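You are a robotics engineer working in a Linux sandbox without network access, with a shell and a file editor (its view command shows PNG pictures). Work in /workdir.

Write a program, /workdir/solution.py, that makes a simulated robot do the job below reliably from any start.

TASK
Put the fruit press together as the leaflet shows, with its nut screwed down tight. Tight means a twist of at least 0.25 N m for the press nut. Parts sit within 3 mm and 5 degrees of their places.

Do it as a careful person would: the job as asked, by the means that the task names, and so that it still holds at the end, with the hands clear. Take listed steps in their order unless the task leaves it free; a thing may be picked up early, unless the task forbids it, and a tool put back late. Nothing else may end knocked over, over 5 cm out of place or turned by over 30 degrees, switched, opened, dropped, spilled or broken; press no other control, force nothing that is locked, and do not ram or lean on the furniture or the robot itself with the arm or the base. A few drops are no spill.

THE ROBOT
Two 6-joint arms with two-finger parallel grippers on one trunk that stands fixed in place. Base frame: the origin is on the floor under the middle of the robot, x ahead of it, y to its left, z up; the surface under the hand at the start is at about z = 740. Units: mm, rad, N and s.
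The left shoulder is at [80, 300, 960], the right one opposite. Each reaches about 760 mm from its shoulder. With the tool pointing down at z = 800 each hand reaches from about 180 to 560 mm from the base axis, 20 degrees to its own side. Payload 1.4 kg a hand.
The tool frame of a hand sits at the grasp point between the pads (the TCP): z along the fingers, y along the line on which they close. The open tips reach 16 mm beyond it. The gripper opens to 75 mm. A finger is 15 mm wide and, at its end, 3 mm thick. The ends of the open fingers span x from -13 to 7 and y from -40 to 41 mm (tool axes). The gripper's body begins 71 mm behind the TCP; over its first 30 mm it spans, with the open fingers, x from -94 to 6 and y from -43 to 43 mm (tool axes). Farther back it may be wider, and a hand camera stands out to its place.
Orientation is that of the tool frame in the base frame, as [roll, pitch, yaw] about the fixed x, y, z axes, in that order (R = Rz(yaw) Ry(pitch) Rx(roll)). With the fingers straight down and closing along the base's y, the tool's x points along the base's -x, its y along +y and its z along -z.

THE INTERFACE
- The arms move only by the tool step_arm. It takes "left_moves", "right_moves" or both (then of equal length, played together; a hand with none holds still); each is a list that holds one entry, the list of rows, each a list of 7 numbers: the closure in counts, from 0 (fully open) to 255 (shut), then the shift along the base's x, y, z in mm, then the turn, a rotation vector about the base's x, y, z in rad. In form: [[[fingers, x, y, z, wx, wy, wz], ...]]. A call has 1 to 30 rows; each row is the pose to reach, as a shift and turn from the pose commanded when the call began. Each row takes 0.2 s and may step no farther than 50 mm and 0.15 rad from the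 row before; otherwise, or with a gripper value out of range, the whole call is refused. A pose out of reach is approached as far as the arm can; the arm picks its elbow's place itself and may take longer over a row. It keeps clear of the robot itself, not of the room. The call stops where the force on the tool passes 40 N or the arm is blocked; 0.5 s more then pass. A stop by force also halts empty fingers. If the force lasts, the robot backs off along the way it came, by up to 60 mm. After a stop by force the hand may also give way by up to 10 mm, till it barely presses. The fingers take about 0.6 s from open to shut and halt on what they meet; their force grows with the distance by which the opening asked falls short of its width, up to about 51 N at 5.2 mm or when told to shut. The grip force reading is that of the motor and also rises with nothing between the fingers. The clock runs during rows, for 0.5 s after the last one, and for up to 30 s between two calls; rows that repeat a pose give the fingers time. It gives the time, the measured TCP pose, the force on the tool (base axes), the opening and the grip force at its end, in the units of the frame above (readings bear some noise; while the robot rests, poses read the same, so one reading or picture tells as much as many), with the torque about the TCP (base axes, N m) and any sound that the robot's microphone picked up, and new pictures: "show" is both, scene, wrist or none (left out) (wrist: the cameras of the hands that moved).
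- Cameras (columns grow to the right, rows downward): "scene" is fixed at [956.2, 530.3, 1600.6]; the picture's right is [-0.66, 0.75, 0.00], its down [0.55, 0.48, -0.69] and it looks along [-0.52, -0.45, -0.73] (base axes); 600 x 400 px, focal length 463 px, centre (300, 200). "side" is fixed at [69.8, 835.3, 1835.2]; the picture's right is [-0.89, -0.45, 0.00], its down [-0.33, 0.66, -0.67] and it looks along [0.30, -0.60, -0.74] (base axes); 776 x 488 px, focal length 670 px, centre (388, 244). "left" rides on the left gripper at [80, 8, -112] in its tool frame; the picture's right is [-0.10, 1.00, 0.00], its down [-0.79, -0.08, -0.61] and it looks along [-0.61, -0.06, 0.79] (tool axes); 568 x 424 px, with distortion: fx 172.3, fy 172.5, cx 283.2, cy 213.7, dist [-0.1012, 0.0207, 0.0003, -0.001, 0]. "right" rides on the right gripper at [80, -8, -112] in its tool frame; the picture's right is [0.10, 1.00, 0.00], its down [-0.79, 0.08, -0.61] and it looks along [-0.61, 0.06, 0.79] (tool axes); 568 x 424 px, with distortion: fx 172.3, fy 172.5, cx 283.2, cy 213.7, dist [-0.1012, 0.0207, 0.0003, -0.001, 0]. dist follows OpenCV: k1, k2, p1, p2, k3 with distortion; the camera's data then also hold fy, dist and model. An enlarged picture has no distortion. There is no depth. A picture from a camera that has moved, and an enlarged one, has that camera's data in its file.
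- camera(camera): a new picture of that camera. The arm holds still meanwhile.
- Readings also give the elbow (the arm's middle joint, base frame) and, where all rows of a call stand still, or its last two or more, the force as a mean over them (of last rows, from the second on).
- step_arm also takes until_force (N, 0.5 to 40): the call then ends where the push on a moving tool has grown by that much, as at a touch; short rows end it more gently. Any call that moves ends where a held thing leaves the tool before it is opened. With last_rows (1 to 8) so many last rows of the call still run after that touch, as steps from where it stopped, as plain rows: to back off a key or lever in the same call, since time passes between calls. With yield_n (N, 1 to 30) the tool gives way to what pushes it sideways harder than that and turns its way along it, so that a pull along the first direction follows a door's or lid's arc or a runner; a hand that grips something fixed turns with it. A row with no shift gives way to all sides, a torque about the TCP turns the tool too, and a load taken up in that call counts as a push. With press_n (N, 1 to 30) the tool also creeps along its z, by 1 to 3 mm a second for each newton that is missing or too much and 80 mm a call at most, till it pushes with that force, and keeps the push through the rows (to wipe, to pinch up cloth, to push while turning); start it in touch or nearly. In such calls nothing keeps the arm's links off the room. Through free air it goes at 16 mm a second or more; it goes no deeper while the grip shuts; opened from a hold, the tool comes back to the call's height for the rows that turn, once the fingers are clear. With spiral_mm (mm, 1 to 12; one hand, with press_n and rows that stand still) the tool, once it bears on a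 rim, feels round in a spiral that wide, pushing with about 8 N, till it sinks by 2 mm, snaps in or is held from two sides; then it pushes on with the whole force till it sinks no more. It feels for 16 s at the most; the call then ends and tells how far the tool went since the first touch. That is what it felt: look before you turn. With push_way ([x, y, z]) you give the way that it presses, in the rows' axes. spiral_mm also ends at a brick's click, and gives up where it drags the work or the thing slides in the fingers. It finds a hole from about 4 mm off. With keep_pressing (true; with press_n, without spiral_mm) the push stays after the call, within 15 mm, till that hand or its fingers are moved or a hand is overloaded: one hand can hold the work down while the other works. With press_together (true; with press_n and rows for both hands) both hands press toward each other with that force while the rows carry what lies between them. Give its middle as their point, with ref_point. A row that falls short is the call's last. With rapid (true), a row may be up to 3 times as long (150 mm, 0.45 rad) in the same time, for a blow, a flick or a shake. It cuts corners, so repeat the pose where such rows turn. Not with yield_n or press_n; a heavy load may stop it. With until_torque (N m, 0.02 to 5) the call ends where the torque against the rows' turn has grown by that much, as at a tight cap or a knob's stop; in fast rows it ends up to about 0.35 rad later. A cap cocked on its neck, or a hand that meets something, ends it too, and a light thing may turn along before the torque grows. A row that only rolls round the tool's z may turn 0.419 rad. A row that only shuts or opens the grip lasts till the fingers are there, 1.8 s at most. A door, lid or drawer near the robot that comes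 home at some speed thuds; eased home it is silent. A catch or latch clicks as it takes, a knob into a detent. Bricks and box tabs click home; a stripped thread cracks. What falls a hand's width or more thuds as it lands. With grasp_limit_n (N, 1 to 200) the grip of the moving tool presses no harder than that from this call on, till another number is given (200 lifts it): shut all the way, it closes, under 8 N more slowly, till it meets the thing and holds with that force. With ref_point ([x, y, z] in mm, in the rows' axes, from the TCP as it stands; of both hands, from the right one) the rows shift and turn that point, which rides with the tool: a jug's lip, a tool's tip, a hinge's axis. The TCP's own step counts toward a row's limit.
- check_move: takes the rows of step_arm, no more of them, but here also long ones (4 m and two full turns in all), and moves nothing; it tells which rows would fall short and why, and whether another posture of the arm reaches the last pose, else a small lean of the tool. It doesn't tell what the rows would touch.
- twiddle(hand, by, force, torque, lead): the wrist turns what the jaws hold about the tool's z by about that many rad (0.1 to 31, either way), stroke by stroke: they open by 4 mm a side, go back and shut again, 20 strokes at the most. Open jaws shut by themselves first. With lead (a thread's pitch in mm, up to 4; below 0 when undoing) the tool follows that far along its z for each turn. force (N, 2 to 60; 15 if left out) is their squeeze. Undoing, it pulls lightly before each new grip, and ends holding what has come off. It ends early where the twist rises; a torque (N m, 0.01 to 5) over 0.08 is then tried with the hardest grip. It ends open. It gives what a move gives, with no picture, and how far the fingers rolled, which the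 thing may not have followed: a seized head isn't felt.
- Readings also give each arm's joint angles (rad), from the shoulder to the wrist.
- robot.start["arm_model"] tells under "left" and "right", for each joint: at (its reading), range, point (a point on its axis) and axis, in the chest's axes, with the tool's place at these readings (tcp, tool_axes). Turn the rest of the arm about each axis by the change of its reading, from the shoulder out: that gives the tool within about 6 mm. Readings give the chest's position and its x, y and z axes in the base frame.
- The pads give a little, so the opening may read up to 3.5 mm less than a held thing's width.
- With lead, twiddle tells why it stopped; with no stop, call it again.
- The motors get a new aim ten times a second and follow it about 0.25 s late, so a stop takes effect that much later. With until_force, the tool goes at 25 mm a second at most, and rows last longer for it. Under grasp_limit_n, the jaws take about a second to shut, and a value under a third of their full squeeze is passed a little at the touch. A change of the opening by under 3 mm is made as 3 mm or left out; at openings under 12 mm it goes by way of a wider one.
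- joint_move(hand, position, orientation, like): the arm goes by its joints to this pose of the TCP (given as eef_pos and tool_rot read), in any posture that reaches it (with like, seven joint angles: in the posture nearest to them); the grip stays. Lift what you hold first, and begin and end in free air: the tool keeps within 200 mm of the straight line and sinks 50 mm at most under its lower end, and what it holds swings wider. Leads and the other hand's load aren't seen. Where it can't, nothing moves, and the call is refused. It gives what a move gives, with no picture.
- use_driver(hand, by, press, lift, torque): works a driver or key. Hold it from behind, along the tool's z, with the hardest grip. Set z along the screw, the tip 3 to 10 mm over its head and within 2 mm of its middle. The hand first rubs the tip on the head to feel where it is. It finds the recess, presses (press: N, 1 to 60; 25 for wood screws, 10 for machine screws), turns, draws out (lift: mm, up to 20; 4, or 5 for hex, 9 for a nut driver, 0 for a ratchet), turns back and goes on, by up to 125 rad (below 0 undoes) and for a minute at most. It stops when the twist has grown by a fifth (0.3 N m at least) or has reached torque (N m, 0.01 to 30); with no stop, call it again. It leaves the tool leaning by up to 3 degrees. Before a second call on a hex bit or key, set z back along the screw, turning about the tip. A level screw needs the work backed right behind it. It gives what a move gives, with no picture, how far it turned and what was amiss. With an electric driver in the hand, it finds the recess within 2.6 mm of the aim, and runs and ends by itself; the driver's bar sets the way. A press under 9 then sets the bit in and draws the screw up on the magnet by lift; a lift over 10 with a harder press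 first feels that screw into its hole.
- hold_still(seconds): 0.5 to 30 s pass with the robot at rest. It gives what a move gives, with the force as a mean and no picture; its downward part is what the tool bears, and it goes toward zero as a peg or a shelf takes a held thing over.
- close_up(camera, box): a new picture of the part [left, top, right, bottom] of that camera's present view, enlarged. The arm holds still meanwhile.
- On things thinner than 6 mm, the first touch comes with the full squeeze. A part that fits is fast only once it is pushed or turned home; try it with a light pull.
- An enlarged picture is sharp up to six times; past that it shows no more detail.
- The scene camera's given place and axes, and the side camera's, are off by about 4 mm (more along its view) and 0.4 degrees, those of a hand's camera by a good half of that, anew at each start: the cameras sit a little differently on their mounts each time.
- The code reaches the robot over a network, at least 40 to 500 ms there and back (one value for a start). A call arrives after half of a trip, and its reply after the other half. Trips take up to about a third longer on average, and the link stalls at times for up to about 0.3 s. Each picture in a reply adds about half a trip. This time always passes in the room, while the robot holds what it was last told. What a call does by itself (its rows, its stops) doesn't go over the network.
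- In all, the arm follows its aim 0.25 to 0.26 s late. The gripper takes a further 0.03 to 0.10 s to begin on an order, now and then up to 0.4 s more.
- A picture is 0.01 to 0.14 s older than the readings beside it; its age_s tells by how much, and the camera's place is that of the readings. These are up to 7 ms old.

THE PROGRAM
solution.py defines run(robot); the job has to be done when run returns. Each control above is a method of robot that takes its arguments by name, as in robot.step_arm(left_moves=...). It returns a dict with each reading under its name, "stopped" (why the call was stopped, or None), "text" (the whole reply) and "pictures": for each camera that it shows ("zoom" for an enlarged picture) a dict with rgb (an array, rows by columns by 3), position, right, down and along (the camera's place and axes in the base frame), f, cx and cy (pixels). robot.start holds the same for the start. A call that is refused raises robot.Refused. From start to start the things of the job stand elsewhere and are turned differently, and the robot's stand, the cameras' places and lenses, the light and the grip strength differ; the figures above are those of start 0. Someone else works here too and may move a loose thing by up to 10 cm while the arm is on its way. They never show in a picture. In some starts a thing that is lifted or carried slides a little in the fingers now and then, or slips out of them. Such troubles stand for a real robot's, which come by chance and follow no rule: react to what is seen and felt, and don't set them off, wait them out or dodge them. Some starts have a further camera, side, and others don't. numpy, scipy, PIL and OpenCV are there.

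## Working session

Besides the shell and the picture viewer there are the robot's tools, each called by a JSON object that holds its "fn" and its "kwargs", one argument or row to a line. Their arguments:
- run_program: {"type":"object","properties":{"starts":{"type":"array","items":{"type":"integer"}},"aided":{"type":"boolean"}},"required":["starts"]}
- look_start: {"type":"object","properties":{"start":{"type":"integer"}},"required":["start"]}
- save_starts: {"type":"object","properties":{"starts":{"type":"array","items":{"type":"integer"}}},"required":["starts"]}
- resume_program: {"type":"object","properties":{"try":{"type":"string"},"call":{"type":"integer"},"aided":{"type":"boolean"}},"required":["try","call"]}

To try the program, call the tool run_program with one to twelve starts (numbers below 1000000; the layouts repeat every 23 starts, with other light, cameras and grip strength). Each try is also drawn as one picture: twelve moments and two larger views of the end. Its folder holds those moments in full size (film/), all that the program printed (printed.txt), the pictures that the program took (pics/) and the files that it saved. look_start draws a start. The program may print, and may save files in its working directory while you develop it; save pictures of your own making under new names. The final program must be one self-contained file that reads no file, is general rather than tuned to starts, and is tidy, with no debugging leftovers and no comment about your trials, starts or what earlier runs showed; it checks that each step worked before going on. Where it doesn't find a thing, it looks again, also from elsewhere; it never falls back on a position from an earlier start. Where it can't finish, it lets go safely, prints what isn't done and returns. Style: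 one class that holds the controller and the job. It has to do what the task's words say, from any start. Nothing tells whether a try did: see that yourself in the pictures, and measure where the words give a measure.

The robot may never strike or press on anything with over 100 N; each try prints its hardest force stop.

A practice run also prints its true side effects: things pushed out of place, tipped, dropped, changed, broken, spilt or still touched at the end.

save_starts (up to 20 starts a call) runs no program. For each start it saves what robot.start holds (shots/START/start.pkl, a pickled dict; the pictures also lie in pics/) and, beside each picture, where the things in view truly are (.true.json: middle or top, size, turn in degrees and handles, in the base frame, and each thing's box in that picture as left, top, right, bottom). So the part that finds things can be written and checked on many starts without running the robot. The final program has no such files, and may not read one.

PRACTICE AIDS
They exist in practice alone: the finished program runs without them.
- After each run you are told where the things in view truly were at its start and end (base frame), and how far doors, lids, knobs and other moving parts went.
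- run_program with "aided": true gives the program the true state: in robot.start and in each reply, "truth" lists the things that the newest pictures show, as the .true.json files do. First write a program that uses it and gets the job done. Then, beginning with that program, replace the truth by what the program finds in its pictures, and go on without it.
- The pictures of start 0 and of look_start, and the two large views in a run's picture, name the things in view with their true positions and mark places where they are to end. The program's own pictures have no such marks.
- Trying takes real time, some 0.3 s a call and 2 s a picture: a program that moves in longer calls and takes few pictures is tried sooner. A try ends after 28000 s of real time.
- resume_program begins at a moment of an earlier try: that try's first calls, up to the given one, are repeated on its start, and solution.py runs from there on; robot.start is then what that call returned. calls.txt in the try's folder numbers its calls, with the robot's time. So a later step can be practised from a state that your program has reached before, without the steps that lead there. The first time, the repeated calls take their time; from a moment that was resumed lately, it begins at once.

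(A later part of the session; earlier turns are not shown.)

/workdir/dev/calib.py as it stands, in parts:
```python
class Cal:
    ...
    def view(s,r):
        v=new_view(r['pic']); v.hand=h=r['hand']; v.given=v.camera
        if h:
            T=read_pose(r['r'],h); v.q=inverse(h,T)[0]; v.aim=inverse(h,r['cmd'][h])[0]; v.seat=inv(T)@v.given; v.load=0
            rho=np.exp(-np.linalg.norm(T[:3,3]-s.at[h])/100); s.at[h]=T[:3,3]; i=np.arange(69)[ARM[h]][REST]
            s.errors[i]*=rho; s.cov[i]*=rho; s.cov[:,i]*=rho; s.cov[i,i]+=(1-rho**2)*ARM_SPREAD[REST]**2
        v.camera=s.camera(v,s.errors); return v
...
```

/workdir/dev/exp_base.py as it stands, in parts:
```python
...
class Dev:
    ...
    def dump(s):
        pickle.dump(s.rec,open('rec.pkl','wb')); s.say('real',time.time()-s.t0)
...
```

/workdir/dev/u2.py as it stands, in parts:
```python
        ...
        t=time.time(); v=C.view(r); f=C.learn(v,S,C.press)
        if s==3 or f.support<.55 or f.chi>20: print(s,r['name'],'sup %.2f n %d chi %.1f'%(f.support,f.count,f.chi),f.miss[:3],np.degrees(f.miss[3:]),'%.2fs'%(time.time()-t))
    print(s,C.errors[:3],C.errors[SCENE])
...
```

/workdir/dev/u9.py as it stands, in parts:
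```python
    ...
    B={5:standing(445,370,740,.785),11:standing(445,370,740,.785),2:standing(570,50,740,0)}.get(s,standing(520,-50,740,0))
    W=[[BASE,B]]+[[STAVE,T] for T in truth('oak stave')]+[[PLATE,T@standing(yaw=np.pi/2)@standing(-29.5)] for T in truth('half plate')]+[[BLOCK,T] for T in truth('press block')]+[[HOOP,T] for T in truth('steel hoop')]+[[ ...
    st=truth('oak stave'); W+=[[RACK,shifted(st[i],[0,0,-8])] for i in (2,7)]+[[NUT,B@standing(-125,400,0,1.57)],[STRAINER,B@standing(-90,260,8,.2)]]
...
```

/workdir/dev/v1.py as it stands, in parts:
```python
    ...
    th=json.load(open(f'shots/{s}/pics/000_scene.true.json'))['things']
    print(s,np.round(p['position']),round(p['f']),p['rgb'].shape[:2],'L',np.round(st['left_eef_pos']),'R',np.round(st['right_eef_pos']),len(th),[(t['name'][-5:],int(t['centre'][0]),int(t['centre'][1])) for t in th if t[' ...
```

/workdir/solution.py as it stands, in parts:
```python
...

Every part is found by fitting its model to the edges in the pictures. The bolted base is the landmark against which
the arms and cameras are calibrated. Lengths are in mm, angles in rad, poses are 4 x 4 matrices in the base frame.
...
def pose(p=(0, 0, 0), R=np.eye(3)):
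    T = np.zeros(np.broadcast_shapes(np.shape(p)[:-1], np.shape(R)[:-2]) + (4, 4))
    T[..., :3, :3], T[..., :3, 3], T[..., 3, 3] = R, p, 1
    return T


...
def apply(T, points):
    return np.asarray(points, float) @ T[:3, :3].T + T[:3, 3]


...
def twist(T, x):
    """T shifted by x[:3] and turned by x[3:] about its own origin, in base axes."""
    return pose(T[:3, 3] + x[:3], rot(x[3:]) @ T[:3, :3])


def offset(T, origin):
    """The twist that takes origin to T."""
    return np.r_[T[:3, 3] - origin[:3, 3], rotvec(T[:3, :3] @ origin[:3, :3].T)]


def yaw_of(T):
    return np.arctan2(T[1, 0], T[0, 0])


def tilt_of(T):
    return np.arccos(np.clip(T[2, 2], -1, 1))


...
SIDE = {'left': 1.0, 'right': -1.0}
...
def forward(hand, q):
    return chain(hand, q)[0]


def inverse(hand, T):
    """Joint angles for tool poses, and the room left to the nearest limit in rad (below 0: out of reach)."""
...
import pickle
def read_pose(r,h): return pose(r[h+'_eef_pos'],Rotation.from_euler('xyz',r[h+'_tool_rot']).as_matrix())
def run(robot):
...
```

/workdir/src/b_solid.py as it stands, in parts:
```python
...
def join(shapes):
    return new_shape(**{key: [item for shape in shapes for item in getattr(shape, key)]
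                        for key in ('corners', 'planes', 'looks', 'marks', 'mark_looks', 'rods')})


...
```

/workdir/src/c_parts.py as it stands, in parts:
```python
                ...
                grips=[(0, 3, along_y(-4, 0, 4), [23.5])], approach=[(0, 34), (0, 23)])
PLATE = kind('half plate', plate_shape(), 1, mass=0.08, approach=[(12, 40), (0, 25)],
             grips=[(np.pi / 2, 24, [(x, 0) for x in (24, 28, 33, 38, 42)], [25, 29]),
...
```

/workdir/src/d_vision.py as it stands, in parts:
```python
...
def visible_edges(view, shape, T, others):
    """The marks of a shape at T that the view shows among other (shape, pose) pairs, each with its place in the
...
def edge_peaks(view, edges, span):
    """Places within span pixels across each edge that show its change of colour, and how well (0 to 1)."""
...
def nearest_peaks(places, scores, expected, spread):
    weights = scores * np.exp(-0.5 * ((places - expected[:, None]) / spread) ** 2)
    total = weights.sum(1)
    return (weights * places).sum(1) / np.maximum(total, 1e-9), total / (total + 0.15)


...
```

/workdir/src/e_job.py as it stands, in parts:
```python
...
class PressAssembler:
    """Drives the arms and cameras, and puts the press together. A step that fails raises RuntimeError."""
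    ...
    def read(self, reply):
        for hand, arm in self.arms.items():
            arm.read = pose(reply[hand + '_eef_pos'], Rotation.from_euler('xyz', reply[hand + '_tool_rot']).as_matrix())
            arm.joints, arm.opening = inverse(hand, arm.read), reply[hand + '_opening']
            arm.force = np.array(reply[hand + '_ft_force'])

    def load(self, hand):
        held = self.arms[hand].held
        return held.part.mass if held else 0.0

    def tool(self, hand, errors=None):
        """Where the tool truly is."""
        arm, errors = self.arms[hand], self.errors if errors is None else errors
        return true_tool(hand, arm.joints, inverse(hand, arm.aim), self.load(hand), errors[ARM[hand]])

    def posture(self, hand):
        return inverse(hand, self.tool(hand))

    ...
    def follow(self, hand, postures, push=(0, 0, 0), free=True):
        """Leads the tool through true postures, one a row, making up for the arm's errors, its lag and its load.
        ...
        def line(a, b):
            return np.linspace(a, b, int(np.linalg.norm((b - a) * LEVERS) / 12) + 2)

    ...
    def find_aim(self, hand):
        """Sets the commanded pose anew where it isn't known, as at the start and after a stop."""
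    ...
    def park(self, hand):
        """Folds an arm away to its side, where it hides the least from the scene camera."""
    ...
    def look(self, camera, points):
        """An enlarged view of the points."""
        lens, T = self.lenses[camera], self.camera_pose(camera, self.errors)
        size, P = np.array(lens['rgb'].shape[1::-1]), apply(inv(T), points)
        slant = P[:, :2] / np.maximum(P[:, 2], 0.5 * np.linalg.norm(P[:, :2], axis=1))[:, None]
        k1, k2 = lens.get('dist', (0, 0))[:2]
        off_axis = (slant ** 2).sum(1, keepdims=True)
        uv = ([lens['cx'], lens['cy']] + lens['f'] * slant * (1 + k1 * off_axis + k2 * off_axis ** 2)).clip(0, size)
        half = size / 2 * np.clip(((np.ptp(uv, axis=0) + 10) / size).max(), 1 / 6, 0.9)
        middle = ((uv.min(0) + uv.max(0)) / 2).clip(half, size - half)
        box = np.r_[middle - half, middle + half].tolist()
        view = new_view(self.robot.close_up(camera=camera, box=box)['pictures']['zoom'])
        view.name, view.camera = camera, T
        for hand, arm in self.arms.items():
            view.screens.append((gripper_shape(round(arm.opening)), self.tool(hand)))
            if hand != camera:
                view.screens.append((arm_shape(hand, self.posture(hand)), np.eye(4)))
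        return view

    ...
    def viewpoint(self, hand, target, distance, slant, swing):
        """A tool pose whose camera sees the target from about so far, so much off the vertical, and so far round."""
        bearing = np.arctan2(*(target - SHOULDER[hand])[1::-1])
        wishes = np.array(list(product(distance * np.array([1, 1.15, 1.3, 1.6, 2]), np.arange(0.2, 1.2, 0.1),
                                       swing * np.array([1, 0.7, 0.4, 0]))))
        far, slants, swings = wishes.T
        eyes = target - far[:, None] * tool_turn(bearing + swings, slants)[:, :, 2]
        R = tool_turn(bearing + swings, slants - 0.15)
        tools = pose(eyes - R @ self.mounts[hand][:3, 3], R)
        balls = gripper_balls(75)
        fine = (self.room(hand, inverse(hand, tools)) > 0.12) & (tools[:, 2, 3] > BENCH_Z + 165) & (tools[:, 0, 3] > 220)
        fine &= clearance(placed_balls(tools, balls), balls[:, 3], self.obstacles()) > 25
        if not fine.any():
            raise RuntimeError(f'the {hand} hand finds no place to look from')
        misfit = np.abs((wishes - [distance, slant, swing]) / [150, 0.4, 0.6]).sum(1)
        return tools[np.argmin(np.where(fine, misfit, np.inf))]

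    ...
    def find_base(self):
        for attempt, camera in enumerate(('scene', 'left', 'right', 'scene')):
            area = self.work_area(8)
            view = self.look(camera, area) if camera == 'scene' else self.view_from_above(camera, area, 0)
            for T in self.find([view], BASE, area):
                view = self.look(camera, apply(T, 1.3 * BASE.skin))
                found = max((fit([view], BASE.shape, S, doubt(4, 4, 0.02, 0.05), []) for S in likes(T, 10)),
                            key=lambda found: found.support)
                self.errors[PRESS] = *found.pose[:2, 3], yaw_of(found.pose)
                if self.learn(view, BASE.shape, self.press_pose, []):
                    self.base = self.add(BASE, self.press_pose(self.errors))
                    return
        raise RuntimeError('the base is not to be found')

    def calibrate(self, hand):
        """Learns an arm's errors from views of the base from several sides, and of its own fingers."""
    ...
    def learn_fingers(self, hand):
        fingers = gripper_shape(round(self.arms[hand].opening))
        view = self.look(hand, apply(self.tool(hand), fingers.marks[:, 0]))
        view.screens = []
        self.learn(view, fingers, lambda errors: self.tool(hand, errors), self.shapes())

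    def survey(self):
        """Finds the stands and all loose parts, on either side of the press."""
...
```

```bash
cd /workdir && cat > src/f_job.py <<'E'

    def prepare(self):
        for hand in SIDE:
            self.find_aim(hand)
            self.follow(hand, np.linspace(self.posture(hand), self.posture(hand) - [0, 0.25, 0, 0, 0, 0], 5)[1:])
            self.park(hand)
        self.find_base()
        for hand in SIDE:
            self.calibrate(hand)
            self.learn_fingers(hand)
        self.survey()

    def assemble(self):
        self.prepare()


def run(robot):
    PressAssembler(robot).assemble()
E
cat > dev/wrap.py <<'E'


# ======================================================================== dev wrapper
import pickle, time, traceback, os, sys
np.set_printoptions(precision=2, suppress=True, linewidth=200)
_D = SimpleNamespace(log=None, t0=time.time(), clock=0, n=0, depth=0, job=None, truth=[], quiet=0, rec=None, last=None)
_NAMES = {id(v.shape): k for k, v in list(globals().items()) if hasattr(v, 'shape') and hasattr(v, 'skin')}


def say(*a):
    print('%6.1f %5.0f ' % (_D.clock, time.time() - _D.t0) + ' ' * _D.depth, *a, file=_D.log, flush=True)


def _p(T):
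    return '[%.1f %.1f %.1f y%.1f t%.1f]' % (*T[:3, 3], np.degrees(yaw_of(T)), np.degrees(tilt_of(T)))


def _x(x):
    return '[%.1f %.1f %.1f | %.1f %.1f %.1f]' % (*x[:3], *np.degrees(x[3:]))


def _s(a):
    if isinstance(a, np.ndarray) and a.shape == (4, 4): return _p(a)
    if isinstance(a, np.ndarray): return str(a) if a.size < 7 else '<%s>' % (a.shape,)
    if hasattr(a, 'part'): return a.part.name + _p(a.pose)
    if hasattr(a, 'skin'): return a.name
    if hasattr(a, 'rgb'): return 'v%d' % a.number
    if isinstance(a, (list, tuple)): return '(' + ' '.join(map(_s, a[:6])) + ')'
    if isinstance(a, (float, np.floating)): return '%.2f' % a
    if isinstance(a, (str, int, bool, type(None))): return str(a)
    if isinstance(a, SimpleNamespace) and not hasattr(a, 'planes'): return '{' + ' '.join(k + '=' + _s(v) for k, v in vars(a).items()) + '}'
    return '.'


class _Robot:
    def __init__(s, robot): s.robot, s.start, s.Refused, s.calls = robot, robot.start, robot.Refused, 0

    def __getattr__(s, name):
        def call(**kw):
            r = getattr(s.robot, name)(**kw); s.calls += 1
            _D.clock = r.get('clock', _D.clock); _D.last = r
            if r.get('truth'): _D.truth = r['truth']
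            extra = [l for l in r['text'].split('\n') if not l.startswith(('left_', 'right_', 'clock', 'chest', 'truth'))]
            if name != 'close_up' and (r.get('stopped') or any(extra)): say('ROBOT', name, r.get('stopped'), extra)
            return r
        return call


def _draw(view, shape, T, others, text):
    im = (255 * (view.rgb / 255) ** 0.7).astype(np.uint8)
    E = visible_edges(view, shape, T, others)
    if len(E.uv):
        for uv, w, g in zip(E.uv, E.way, nearest_peaks(*edge_peaks(view, E, 4), np.zeros(len(E.uv)), 1.2)[1]):
            t = w[::-1] * [1, -1]
            cv2.line(im, tuple(np.rint((uv - t) * 16).astype(int)), tuple(np.rint((uv + t) * 16).astype(int)), (0, 255, 255) if g > .4 else (255, 0, 255), 1, cv2.LINE_AA, 4)
    cv2.putText(im, text, (3, 30), 0, .5, (255, 255, 0))
    return im[..., ::-1]


_TRUTH = {'STAVE': 'oak stave', 'PLATE': 'half plate', 'BLOCK': 'press block', 'HOOP': 'steel hoop', 'COLLAR': 'thrust collar'}


def _truth(name, T):
    near = [t for t in _D.truth if t['name'] == _TRUTH.get(name)]
    if not near: return ''
    c = apply(T, {'STAVE': [0, 0, 50], 'PLATE': [29.5, 0, 21], 'BLOCK': [0, 0, 33], 'HOOP': [0, 0, 11.5], 'COLLAR': [0, 0, 8]}[name])
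    t = min(near, key=lambda t: np.linalg.norm(c - t['centre']))
    return 'TRUE-EST %s yaw %s tilt %s' % (np.array(t['centre']) - c, t['yaw'], t['tilt'])


_fit = fit


def fit(views, shape, prior, cov, others, **kw):
    f = _fit(views, shape, prior, cov, others, **kw)
    if not _D.quiet:
        name = _NAMES.get(id(shape), 'shape')
        say('fit', name, _s(views), 'sup %.2f n %d' % (f.support, f.count), _x(offset(f.pose, prior)), _p(f.pose), _truth(name, f.pose))
        for v in views: cv2.imwrite('fits/%03d_%s.jpg' % (v.number, name), _draw(v, shape, f.pose, others, '%s %.2f' % (name, f.support)))
        pickle.dump(('fit', name, [(v.number, v.camera) for v in views], prior, cov, [(_NAMES.get(id(s)), T) for s, T in others], f.pose, f.support), _D.rec); _D.rec.flush()
    return f


def _wrap(name, quiet=False, result=True):
    if not hasattr(PressAssembler, name): return
    inner = getattr(PressAssembler, name)

    def outer(self, *a, **kw):
        say(name, *map(_s, a), *(k + '=' + _s(v) for k, v in kw.items())); _D.depth += 1; _D.quiet += quiet
        try: r = inner(self, *a, **kw)
        except RuntimeError as e:
            if not hasattr(e, 'said'): say('TROUBLE', e); e.said = True
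            raise
        finally: _D.depth -= 1; _D.quiet -= quiet
        if r is not None and result: say(' ->', _s(r))
        return r
    setattr(PressAssembler, name, outer)


_look, _follow = PressAssembler.look, PressAssembler.follow


def _dev_look(self, camera, points):
    v = _look(self, camera, points); _D.n += 1; v.number = _D.n
    pic = dict(_D.last['pictures']['zoom']); pic['rgb'] = cv2.imencode('.png', pic['rgb'])[1]
    pickle.dump(('view', v.number, camera, pic, v.camera, {h: (a.opening, self.tool(h)) for h, a in self.arms.items()}), _D.rec); _D.rec.flush()
    return v


def _dev_follow(self, hand, postures, *a, **kw):
    q0 = self.posture(hand)
    try: return _follow(self, hand, postures, *a, **kw)
    finally:
        arm = self.arms[hand]; T = forward(hand, postures[-1]); pt = arm.hold[:3, 3] if arm.held else PAD
        say('.', 'call', self.robot.calls, hand[0], len(postures), 'miss', apply(self.tool(hand), pt) - apply(T, pt), 'F', arm.force, 'open %.1f' % arm.opening)
        pickle.dump(('move', hand, q0, np.array(postures), self.posture(hand), inverse(hand, arm.aim), arm.joints, arm.force, _D.last[hand + '_moment'], self.load(hand), kw), _D.rec)


PressAssembler.look, PressAssembler.follow = _dev_look, _dev_follow
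for _n in 'park find_base calibrate learn_fingers survey travel do_step choose relay carry take examine_hold lower jiggle leave sits hunt recover tighten start_thread crank'.split(): _wrap(_n)
_wrap('find', quiet=True)


def _state(job):
    return dict(errors=job.errors, cov=job.cov, mounts=job.mounts, working=job.working, bias={h: a.bias for h, a in job.arms.items()},
                aim={h: a.aim for h, a in job.arms.items()}, closure={h: a.closure for h, a in job.arms.items()}, calls=job.robot.calls,
                things=[(_NAMES[id(t.part.shape)], t.pose, t.placed) for t in job.things])


def _restore(job, st):
    job.errors, job.cov, job.mounts, job.working = st['errors'], st['cov'], st['mounts'], st['working']
    job.things = [SimpleNamespace(part=globals()[n], pose=T, placed=p) for n, T, p in st['things']]; job.base = job.things[0]
    for h, a in job.arms.items(): a.bias, a.aim, a.closure, a.astray = st['bias'][h], st['aim'][h], st['closure'][h], False
    job.robot.calls = st['calls']


if hasattr(PressAssembler, 'do_step'):
    _do_step = PressAssembler.do_step

    def _dev_step(self, number):
        pickle.dump(_state(self), open('states/%02d.pkl' % number, 'wb')); say('=== STEP', number, 'after call', self.robot.calls)
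        return _do_step(self, number)
    PressAssembler.do_step = _dev_step


def _main(job):
    job.assemble()


def run(robot):
    _D.log = open('log.txt', 'w'); _D.rec = open('rec.pkl', 'wb'); _D.t0 = time.time()
    for d in ('fits', 'states'): os.makedirs(d, exist_ok=True)
    _D.job = job = PressAssembler(_Robot(robot)); _D.last = robot.start
    try: _main(job)
    except Exception: say(traceback.format_exc()); print(traceback.format_exc()[-300:])
    pickle.dump(_state(job), open('states/end.pkl', 'wb')); say('END cpu %.0f' % time.process_time())
E
cat > dev/build.sh <<'E'
#!/bin/bash
# build.sh [final | extra files...]
cd /workdir
if [ "$1" = final ]; then cat src/*.py > solution.py; else cat src/*.py dev/wrap.py "$@" > solution.py; fi
python -c "
import ast;ast.parse(open('solution.py').read())" && wc -l solution.py
E
chmod +x dev/build.sh; dev/build.sh
cat > dev/fake.py <<'E'
# crude stand-in robot: perfect arm, blank pictures; only to catch syntax / shape errors
import pickle,sys,os
src=open('/workdir/solution.py').read(); exec(compile(src,'solution.py','exec'))
class Fake:
    class Refused(Exception): pass
    def __init__(s,n):
        s.start=pickle.load(open(f'/workdir/shots/{n}/start.pkl','rb')); s.r={k:v for k,v in s.start.items() if k!='pictures'}; s.r['text']=''
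        s.T={h:pose(s.r[h+'_eef_pos'],Rotation.from_euler('xyz',s.r[h+'_tool_rot']).as_matrix()) for h in SIDE}
    def rep(s):
        for h in SIDE: s.r[h+'_eef_pos']=s.T[h][:3,3]; s.r[h+'_tool_rot']=Rotation.from_matrix(s.T[h][:3,:3]).as_euler('xyz')
        return dict(s.r)
    def joint_move(s,hand,position,orientation): s.T[hand]=pose(position,Rotation.from_euler('xyz',orientation).as_matrix()); return s.rep()
    def step_arm(s,**kw):
        for h in SIDE:
            if h+'_moves' in kw: row=kw[h+'_moves'][0][-1]; s.T[h]=twist(s.T[h],np.array(row[1:])); s.r[h+'_opening']=75*(1-row[0]/255); s.r['clock']+=.2*len(kw[h+'_moves'][0])+.7
        return s.rep()
    def close_up(s,camera,box): return dict(s.rep(),pictures={'zoom':s.start['pictures'][camera]})
os.makedirs('/tmp/fake',exist_ok=True); os.chdir('/tmp/fake')
PressAssembler.learn0=PressAssembler.learn
def learn(self,*a): self.learn0(*a); return True
PressAssembler.learn=learn
run(Fake(int(sys.argv[1])))
E
python dev/fake.py 0; cut -c1-200 /tmp/fake/log.txt | head -90
```

```text
1318 solution.py
   1.5     0  . call 2 l 4 miss [-0.09 -0.    4.9 ] F [ 0.9 -0.2 -0.5] open 75.0
   1.5     0  park left
   5.0     0   . call 3 l 14 miss [-2.41 -0.65  1.85] F [ 0.9 -0.2 -0.5] open 75.0
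   6.5     0  . call 5 r 4 miss [-0.08 -0.    4.89] F [ 0.7  0.9 -0.3] open 75.0
   6.5     0  park right
  10.0     1   . call 6 r 14 miss [-2.42  0.63  1.86] F [ 0.7  0.9 -0.3] open 75.0
  10.0     1  find_base
  10.0     1   find (v1) base <(7314, 3)>
  10.0     7    -> ([523.7 -55.6 740.0 y0.1 t0.0])
  10.0     7   fit BASE (v2) sup 0.75 n 1403 [-1.4 -2.4 -4.5 | -0.6 -0.3 0.1] [522.3 -57.9 735.5 y0.2 t0.7] 
  10.0     7   fit BASE (v2) sup 0.65 n 1384 [-0.3 -1.0 -3.2 | -0.4 -0.4 0.2] [523.4 -56.6 736.8 y36.3 t0.6] 
  10.0     7   fit BASE (v2) sup 0.64 n 1377 [-0.3 -0.9 -3.3 | -0.3 -0.5 0.3] [523.5 -56.5 736.7 y72.4 t0.5] 
  10.0     7   fit BASE (v2) sup 0.66 n 1407 [-0.5 -1.7 -3.3 | -0.7 -0.4 0.3] [523.2 -57.3 736.7 y108.3 t0.8] 
  10.0     8   fit BASE (v2) sup 0.66 n 1342 [0.1 -0.8 -2.5 | -0.5 -0.4 0.3] [523.8 -56.3 737.5 y144.3 t0.6] 
  10.0     8   fit BASE (v2) sup 0.67 n 1382 [-0.4 -0.7 -2.7 | -0.4 -0.2 0.2] [523.3 -56.2 737.3 y-179.8 t0.4] 
  10.0     8   fit BASE (v2) sup 0.64 n 1420 [-0.6 -1.5 -3.5 | -0.5 -0.4 0.3] [523.1 -57.0 736.5 y-143.6 t0.6] 
  10.0     8   fit BASE (v2) sup 0.65 n 1404 [-0.9 -1.7 -3.6 | -0.4 -0.3 -0.1] [522.8 -57.2 736.4 y-108.0 t0.5] 
  10.0     8   fit BASE (v2) sup 0.67 n 1390 [-0.9 -2.0 -4.1 | -0.6 -0.4 0.2] [522.8 -57.6 735.9 y-71.8 t0.7] 
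  10.0     8   fit BASE (v2) sup 0.66 n 1335 [-0.2 -0.3 -2.2 | -0.4 -0.2 0.1] [523.5 -55.9 737.8 y-35.8 t0.4] 
  10.0     8   fit BASE (v2) sup 0.75 n 1399 [-0.2 0.5 -4.4 | -0.1 -0.2 -0.2] [522.2 -57.4 735.6 y-0.0 t0.2] 
  10.0     8  calibrate left
  10.0     9   travel left [446.6 -9.8 997.8 y142.2 t148.5]
  15.5     9    . call 9 l 24 miss [-0.73 -5.28 -8.51] F [ 0.9 -0.2 -0.5] open 40.0
  15.5     9   fit BASE (v3) sup 0.05 n 1386 [7.3 -17.4 -1.7 | -1.5 -1.9 -0.4] [526.6 -73.1 738.3 y-0.4 t2.4] 
  15.5     9   travel left [436.3 -67.3 967.4 y-177.7 t142.8]
  18.0     9    . call 11 l 9 miss [-1.9  -1.78 -6.96] F [ 0.9 -0.2 -0.5] open 40.0
  18.0     9   fit BASE (v4) sup 0.05 n 1343 [27.6 0.5 25.4 | -0.8 -5.5 1.1] [547.0 -55.2 765.4 y1.2 t5.6] 
  18.0     9   travel left [496.8 10.1 953.4 y102.1 t142.8]
  21.7    10    . call 13 l 15 miss [2.37 3.37 7.15] F [ 0.9 -0.2 -0.5] open 40.0
  21.7    10   fit BASE (v5) sup 0.05 n 1253 [-2.9 8.2 -1.1 | 0.3 0.6 1.3] [516.4 -47.6 738.9 y1.3 t0.7] 
  21.7    10  learn_fingers left
  21.7    10   fit shape (v6) sup 0.31 n 122 [-3.5 -8.0 1.0 | -0.1 0.0 -0.1] [495.6 5.5 961.5 y101.5 t141.8] 
  21.7    10  calibrate right
  21.7    10   travel right [457.2 -80.3 1006.2 y-152.0 t154.2]
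  21.7    10    park left
  27.0    10     . call 16 l 23 miss [-3.8  -0.62  1.85] F [ 0.9 -0.2 -0.5] open 40.0
  31.9    10    . call 17 r 21 miss [ 0.54  5.09 -7.84] F [ 0.7  0.9 -0.3] open 40.0
  31.9    11   fit BASE (v7) sup 0.09 n 1355 [4.6 -20.9 0.2 | -2.1 -1.0 -0.6] [523.9 -76.7 740.2 y-0.6 t2.3] 
  31.9    11   travel right [493.9 -98.8 981.4 y-111.9 t154.2]
  34.4    11    . call 19 r 9 miss [ 1.31 -2.58 -6.37] F [ 0.7  0.9 -0.3] open 40.0
  34.4    11   fit BASE (v8) sup 0.09 n 1333 [17.4 -5.3 -5.6 | -0.6 -1.4 2.0] [536.7 -61.0 734.4 y2.0 t1.5] 
  34.4    11   travel right [452.3 -33.7 954.0 y167.9 t142.8]
  38.1    11    . call 21 r 15 miss [-1.81  2.53  6.7 ] F [ 0.7  0.9 -0.3] open 40.0
  38.1    12   fit BASE (v9) sup 0.10 n 1119 [-13.1 -6.6 -10.2 | -3.3 2.8 5.3] [506.2 -62.4 729.8 y5.2 t4.4] 
  38.1    12  learn_fingers right
  38.1    12   fit shape (v10) sup 0.19 n 127 [-0.3 2.7 1.3 | -0.0 -0.0 0.1] [450.1 -28.5 961.9 y167.4 t141.8] 
  38.1    12  survey
  38.1    12   travel right [463.1 -266.6 1022.1 y-176.3 t159.9]
  41.4    12    . call 26 r 13 miss [-0.88 -2.62  5.63] F [ 0.7  0.9 -0.3] open 75.0
  41.4    12   travel left [465.4 169.1 1021.3 y163.2 t159.9]
  41.4    12    park right
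  45.3    12     . call 28 r 16 miss [-2.84  0.8   0.69] F [ 0.7  0.9 -0.3] open 75.0
  50.0    13    . call 29 l 20 miss [ 1.51 -5.24 -6.51] F [ 0.9 -0.2 -0.5] open 75.0
  50.0    13   find (v11 v12 v13 v14) stave <(13920, 3)> 2
  50.0    26    -> ([503.1 240.1 740.0 y90.5 t0.0] [519.2 -267.6 740.0 y84.4 t0.0])
  50.0    26   find (v11 v12 v13 v14) block <(13920, 3)> 2
  50.0    30    -> ([623.6 -358.1 740.0 y102.9 t0.0] [620.8 -256.1 740.0 y92.5 t0.0])
  50.0    30   find (v11 v12 v13 v14) half plate <(13920, 3)> 2
  50.0    36    -> ([343.6 -377.9 740.0 y0.6 t0.0])
  50.0    36   find (v11 v12 v13 v14) strainer <(13920, 3)> 1
  50.0    39    -> ([519.2 83.5 740.0 y32.4 t0.0])
  50.0    39   find (v11 v12 v13 v14) nut <(13920, 3)> 1
  50.0    42    -> ([413.5 350.4 740.0 y103.7 t0.0])
  50.0    42   find (v11 v12 v13 v14) collar <(13920, 3)> 1
  50.0    44    -> ([370.6 52.9 740.0 y0.2 t0.0])
  50.0    44   find (v11 v12 v13 v14) hoop <(13920, 3)> 1
  50.0    46    -> ([644.3 298.6 740.0 y9.4 t0.0])
  50.0    46   travel right [481.6 -321.4 1022.1 y-136.2 t159.9]
  50.0    46    park left
  54.7    47     . call 31 l 20 miss [-3.16 -1.17  2.23] F [ 0.9 -0.2 -0.5] open 75.0
  58.8    47    . call 32 r 17 miss [ 2.75  5.1  -7.87] F [ 0.7  0.9 -0.3] open 75.0
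  58.8    47   travel left [448.8 101.6 1011.6 y-156.7 t154.2]
  58.8    47    park right
  63.1    48     . call 34 r 18 miss [-3.18 -0.57  1.45] F [ 0.7  0.9 -0.3] open 75.0
  68.4    48    . call 35 l 23 miss [ 0.95 -4.38 -5.99] F [ 0.9 -0.2 -0.5] open 75.0
  68.4    48   find (v11 v12 v15 v16) half plate <(13920, 3)> 1
  68.4    53    -> ([343.5 -379.0 740.0 y2.4 t0.0])
  68.4    53  END cpu 68
```

```bash
cd /workdir && sed -i 's/ & (tools\[:, 0, 3\] > 220)//; s/for S in likes(T, 10))/for S in likes(T, 30))/' src/e_job.py && python - <<'E'
p='/workdir/dev/wrap.py'; s=open(p).read()
s=s.replace("'park find_base calibrate","'park calibrate").replace("_wrap('find', quiet=True)","_wrap('find', quiet=True); _wrap('find_base', quiet=True)")
open(p,'w').write(s)
E
dev/build.sh
```

```text
1318 solution.py
```

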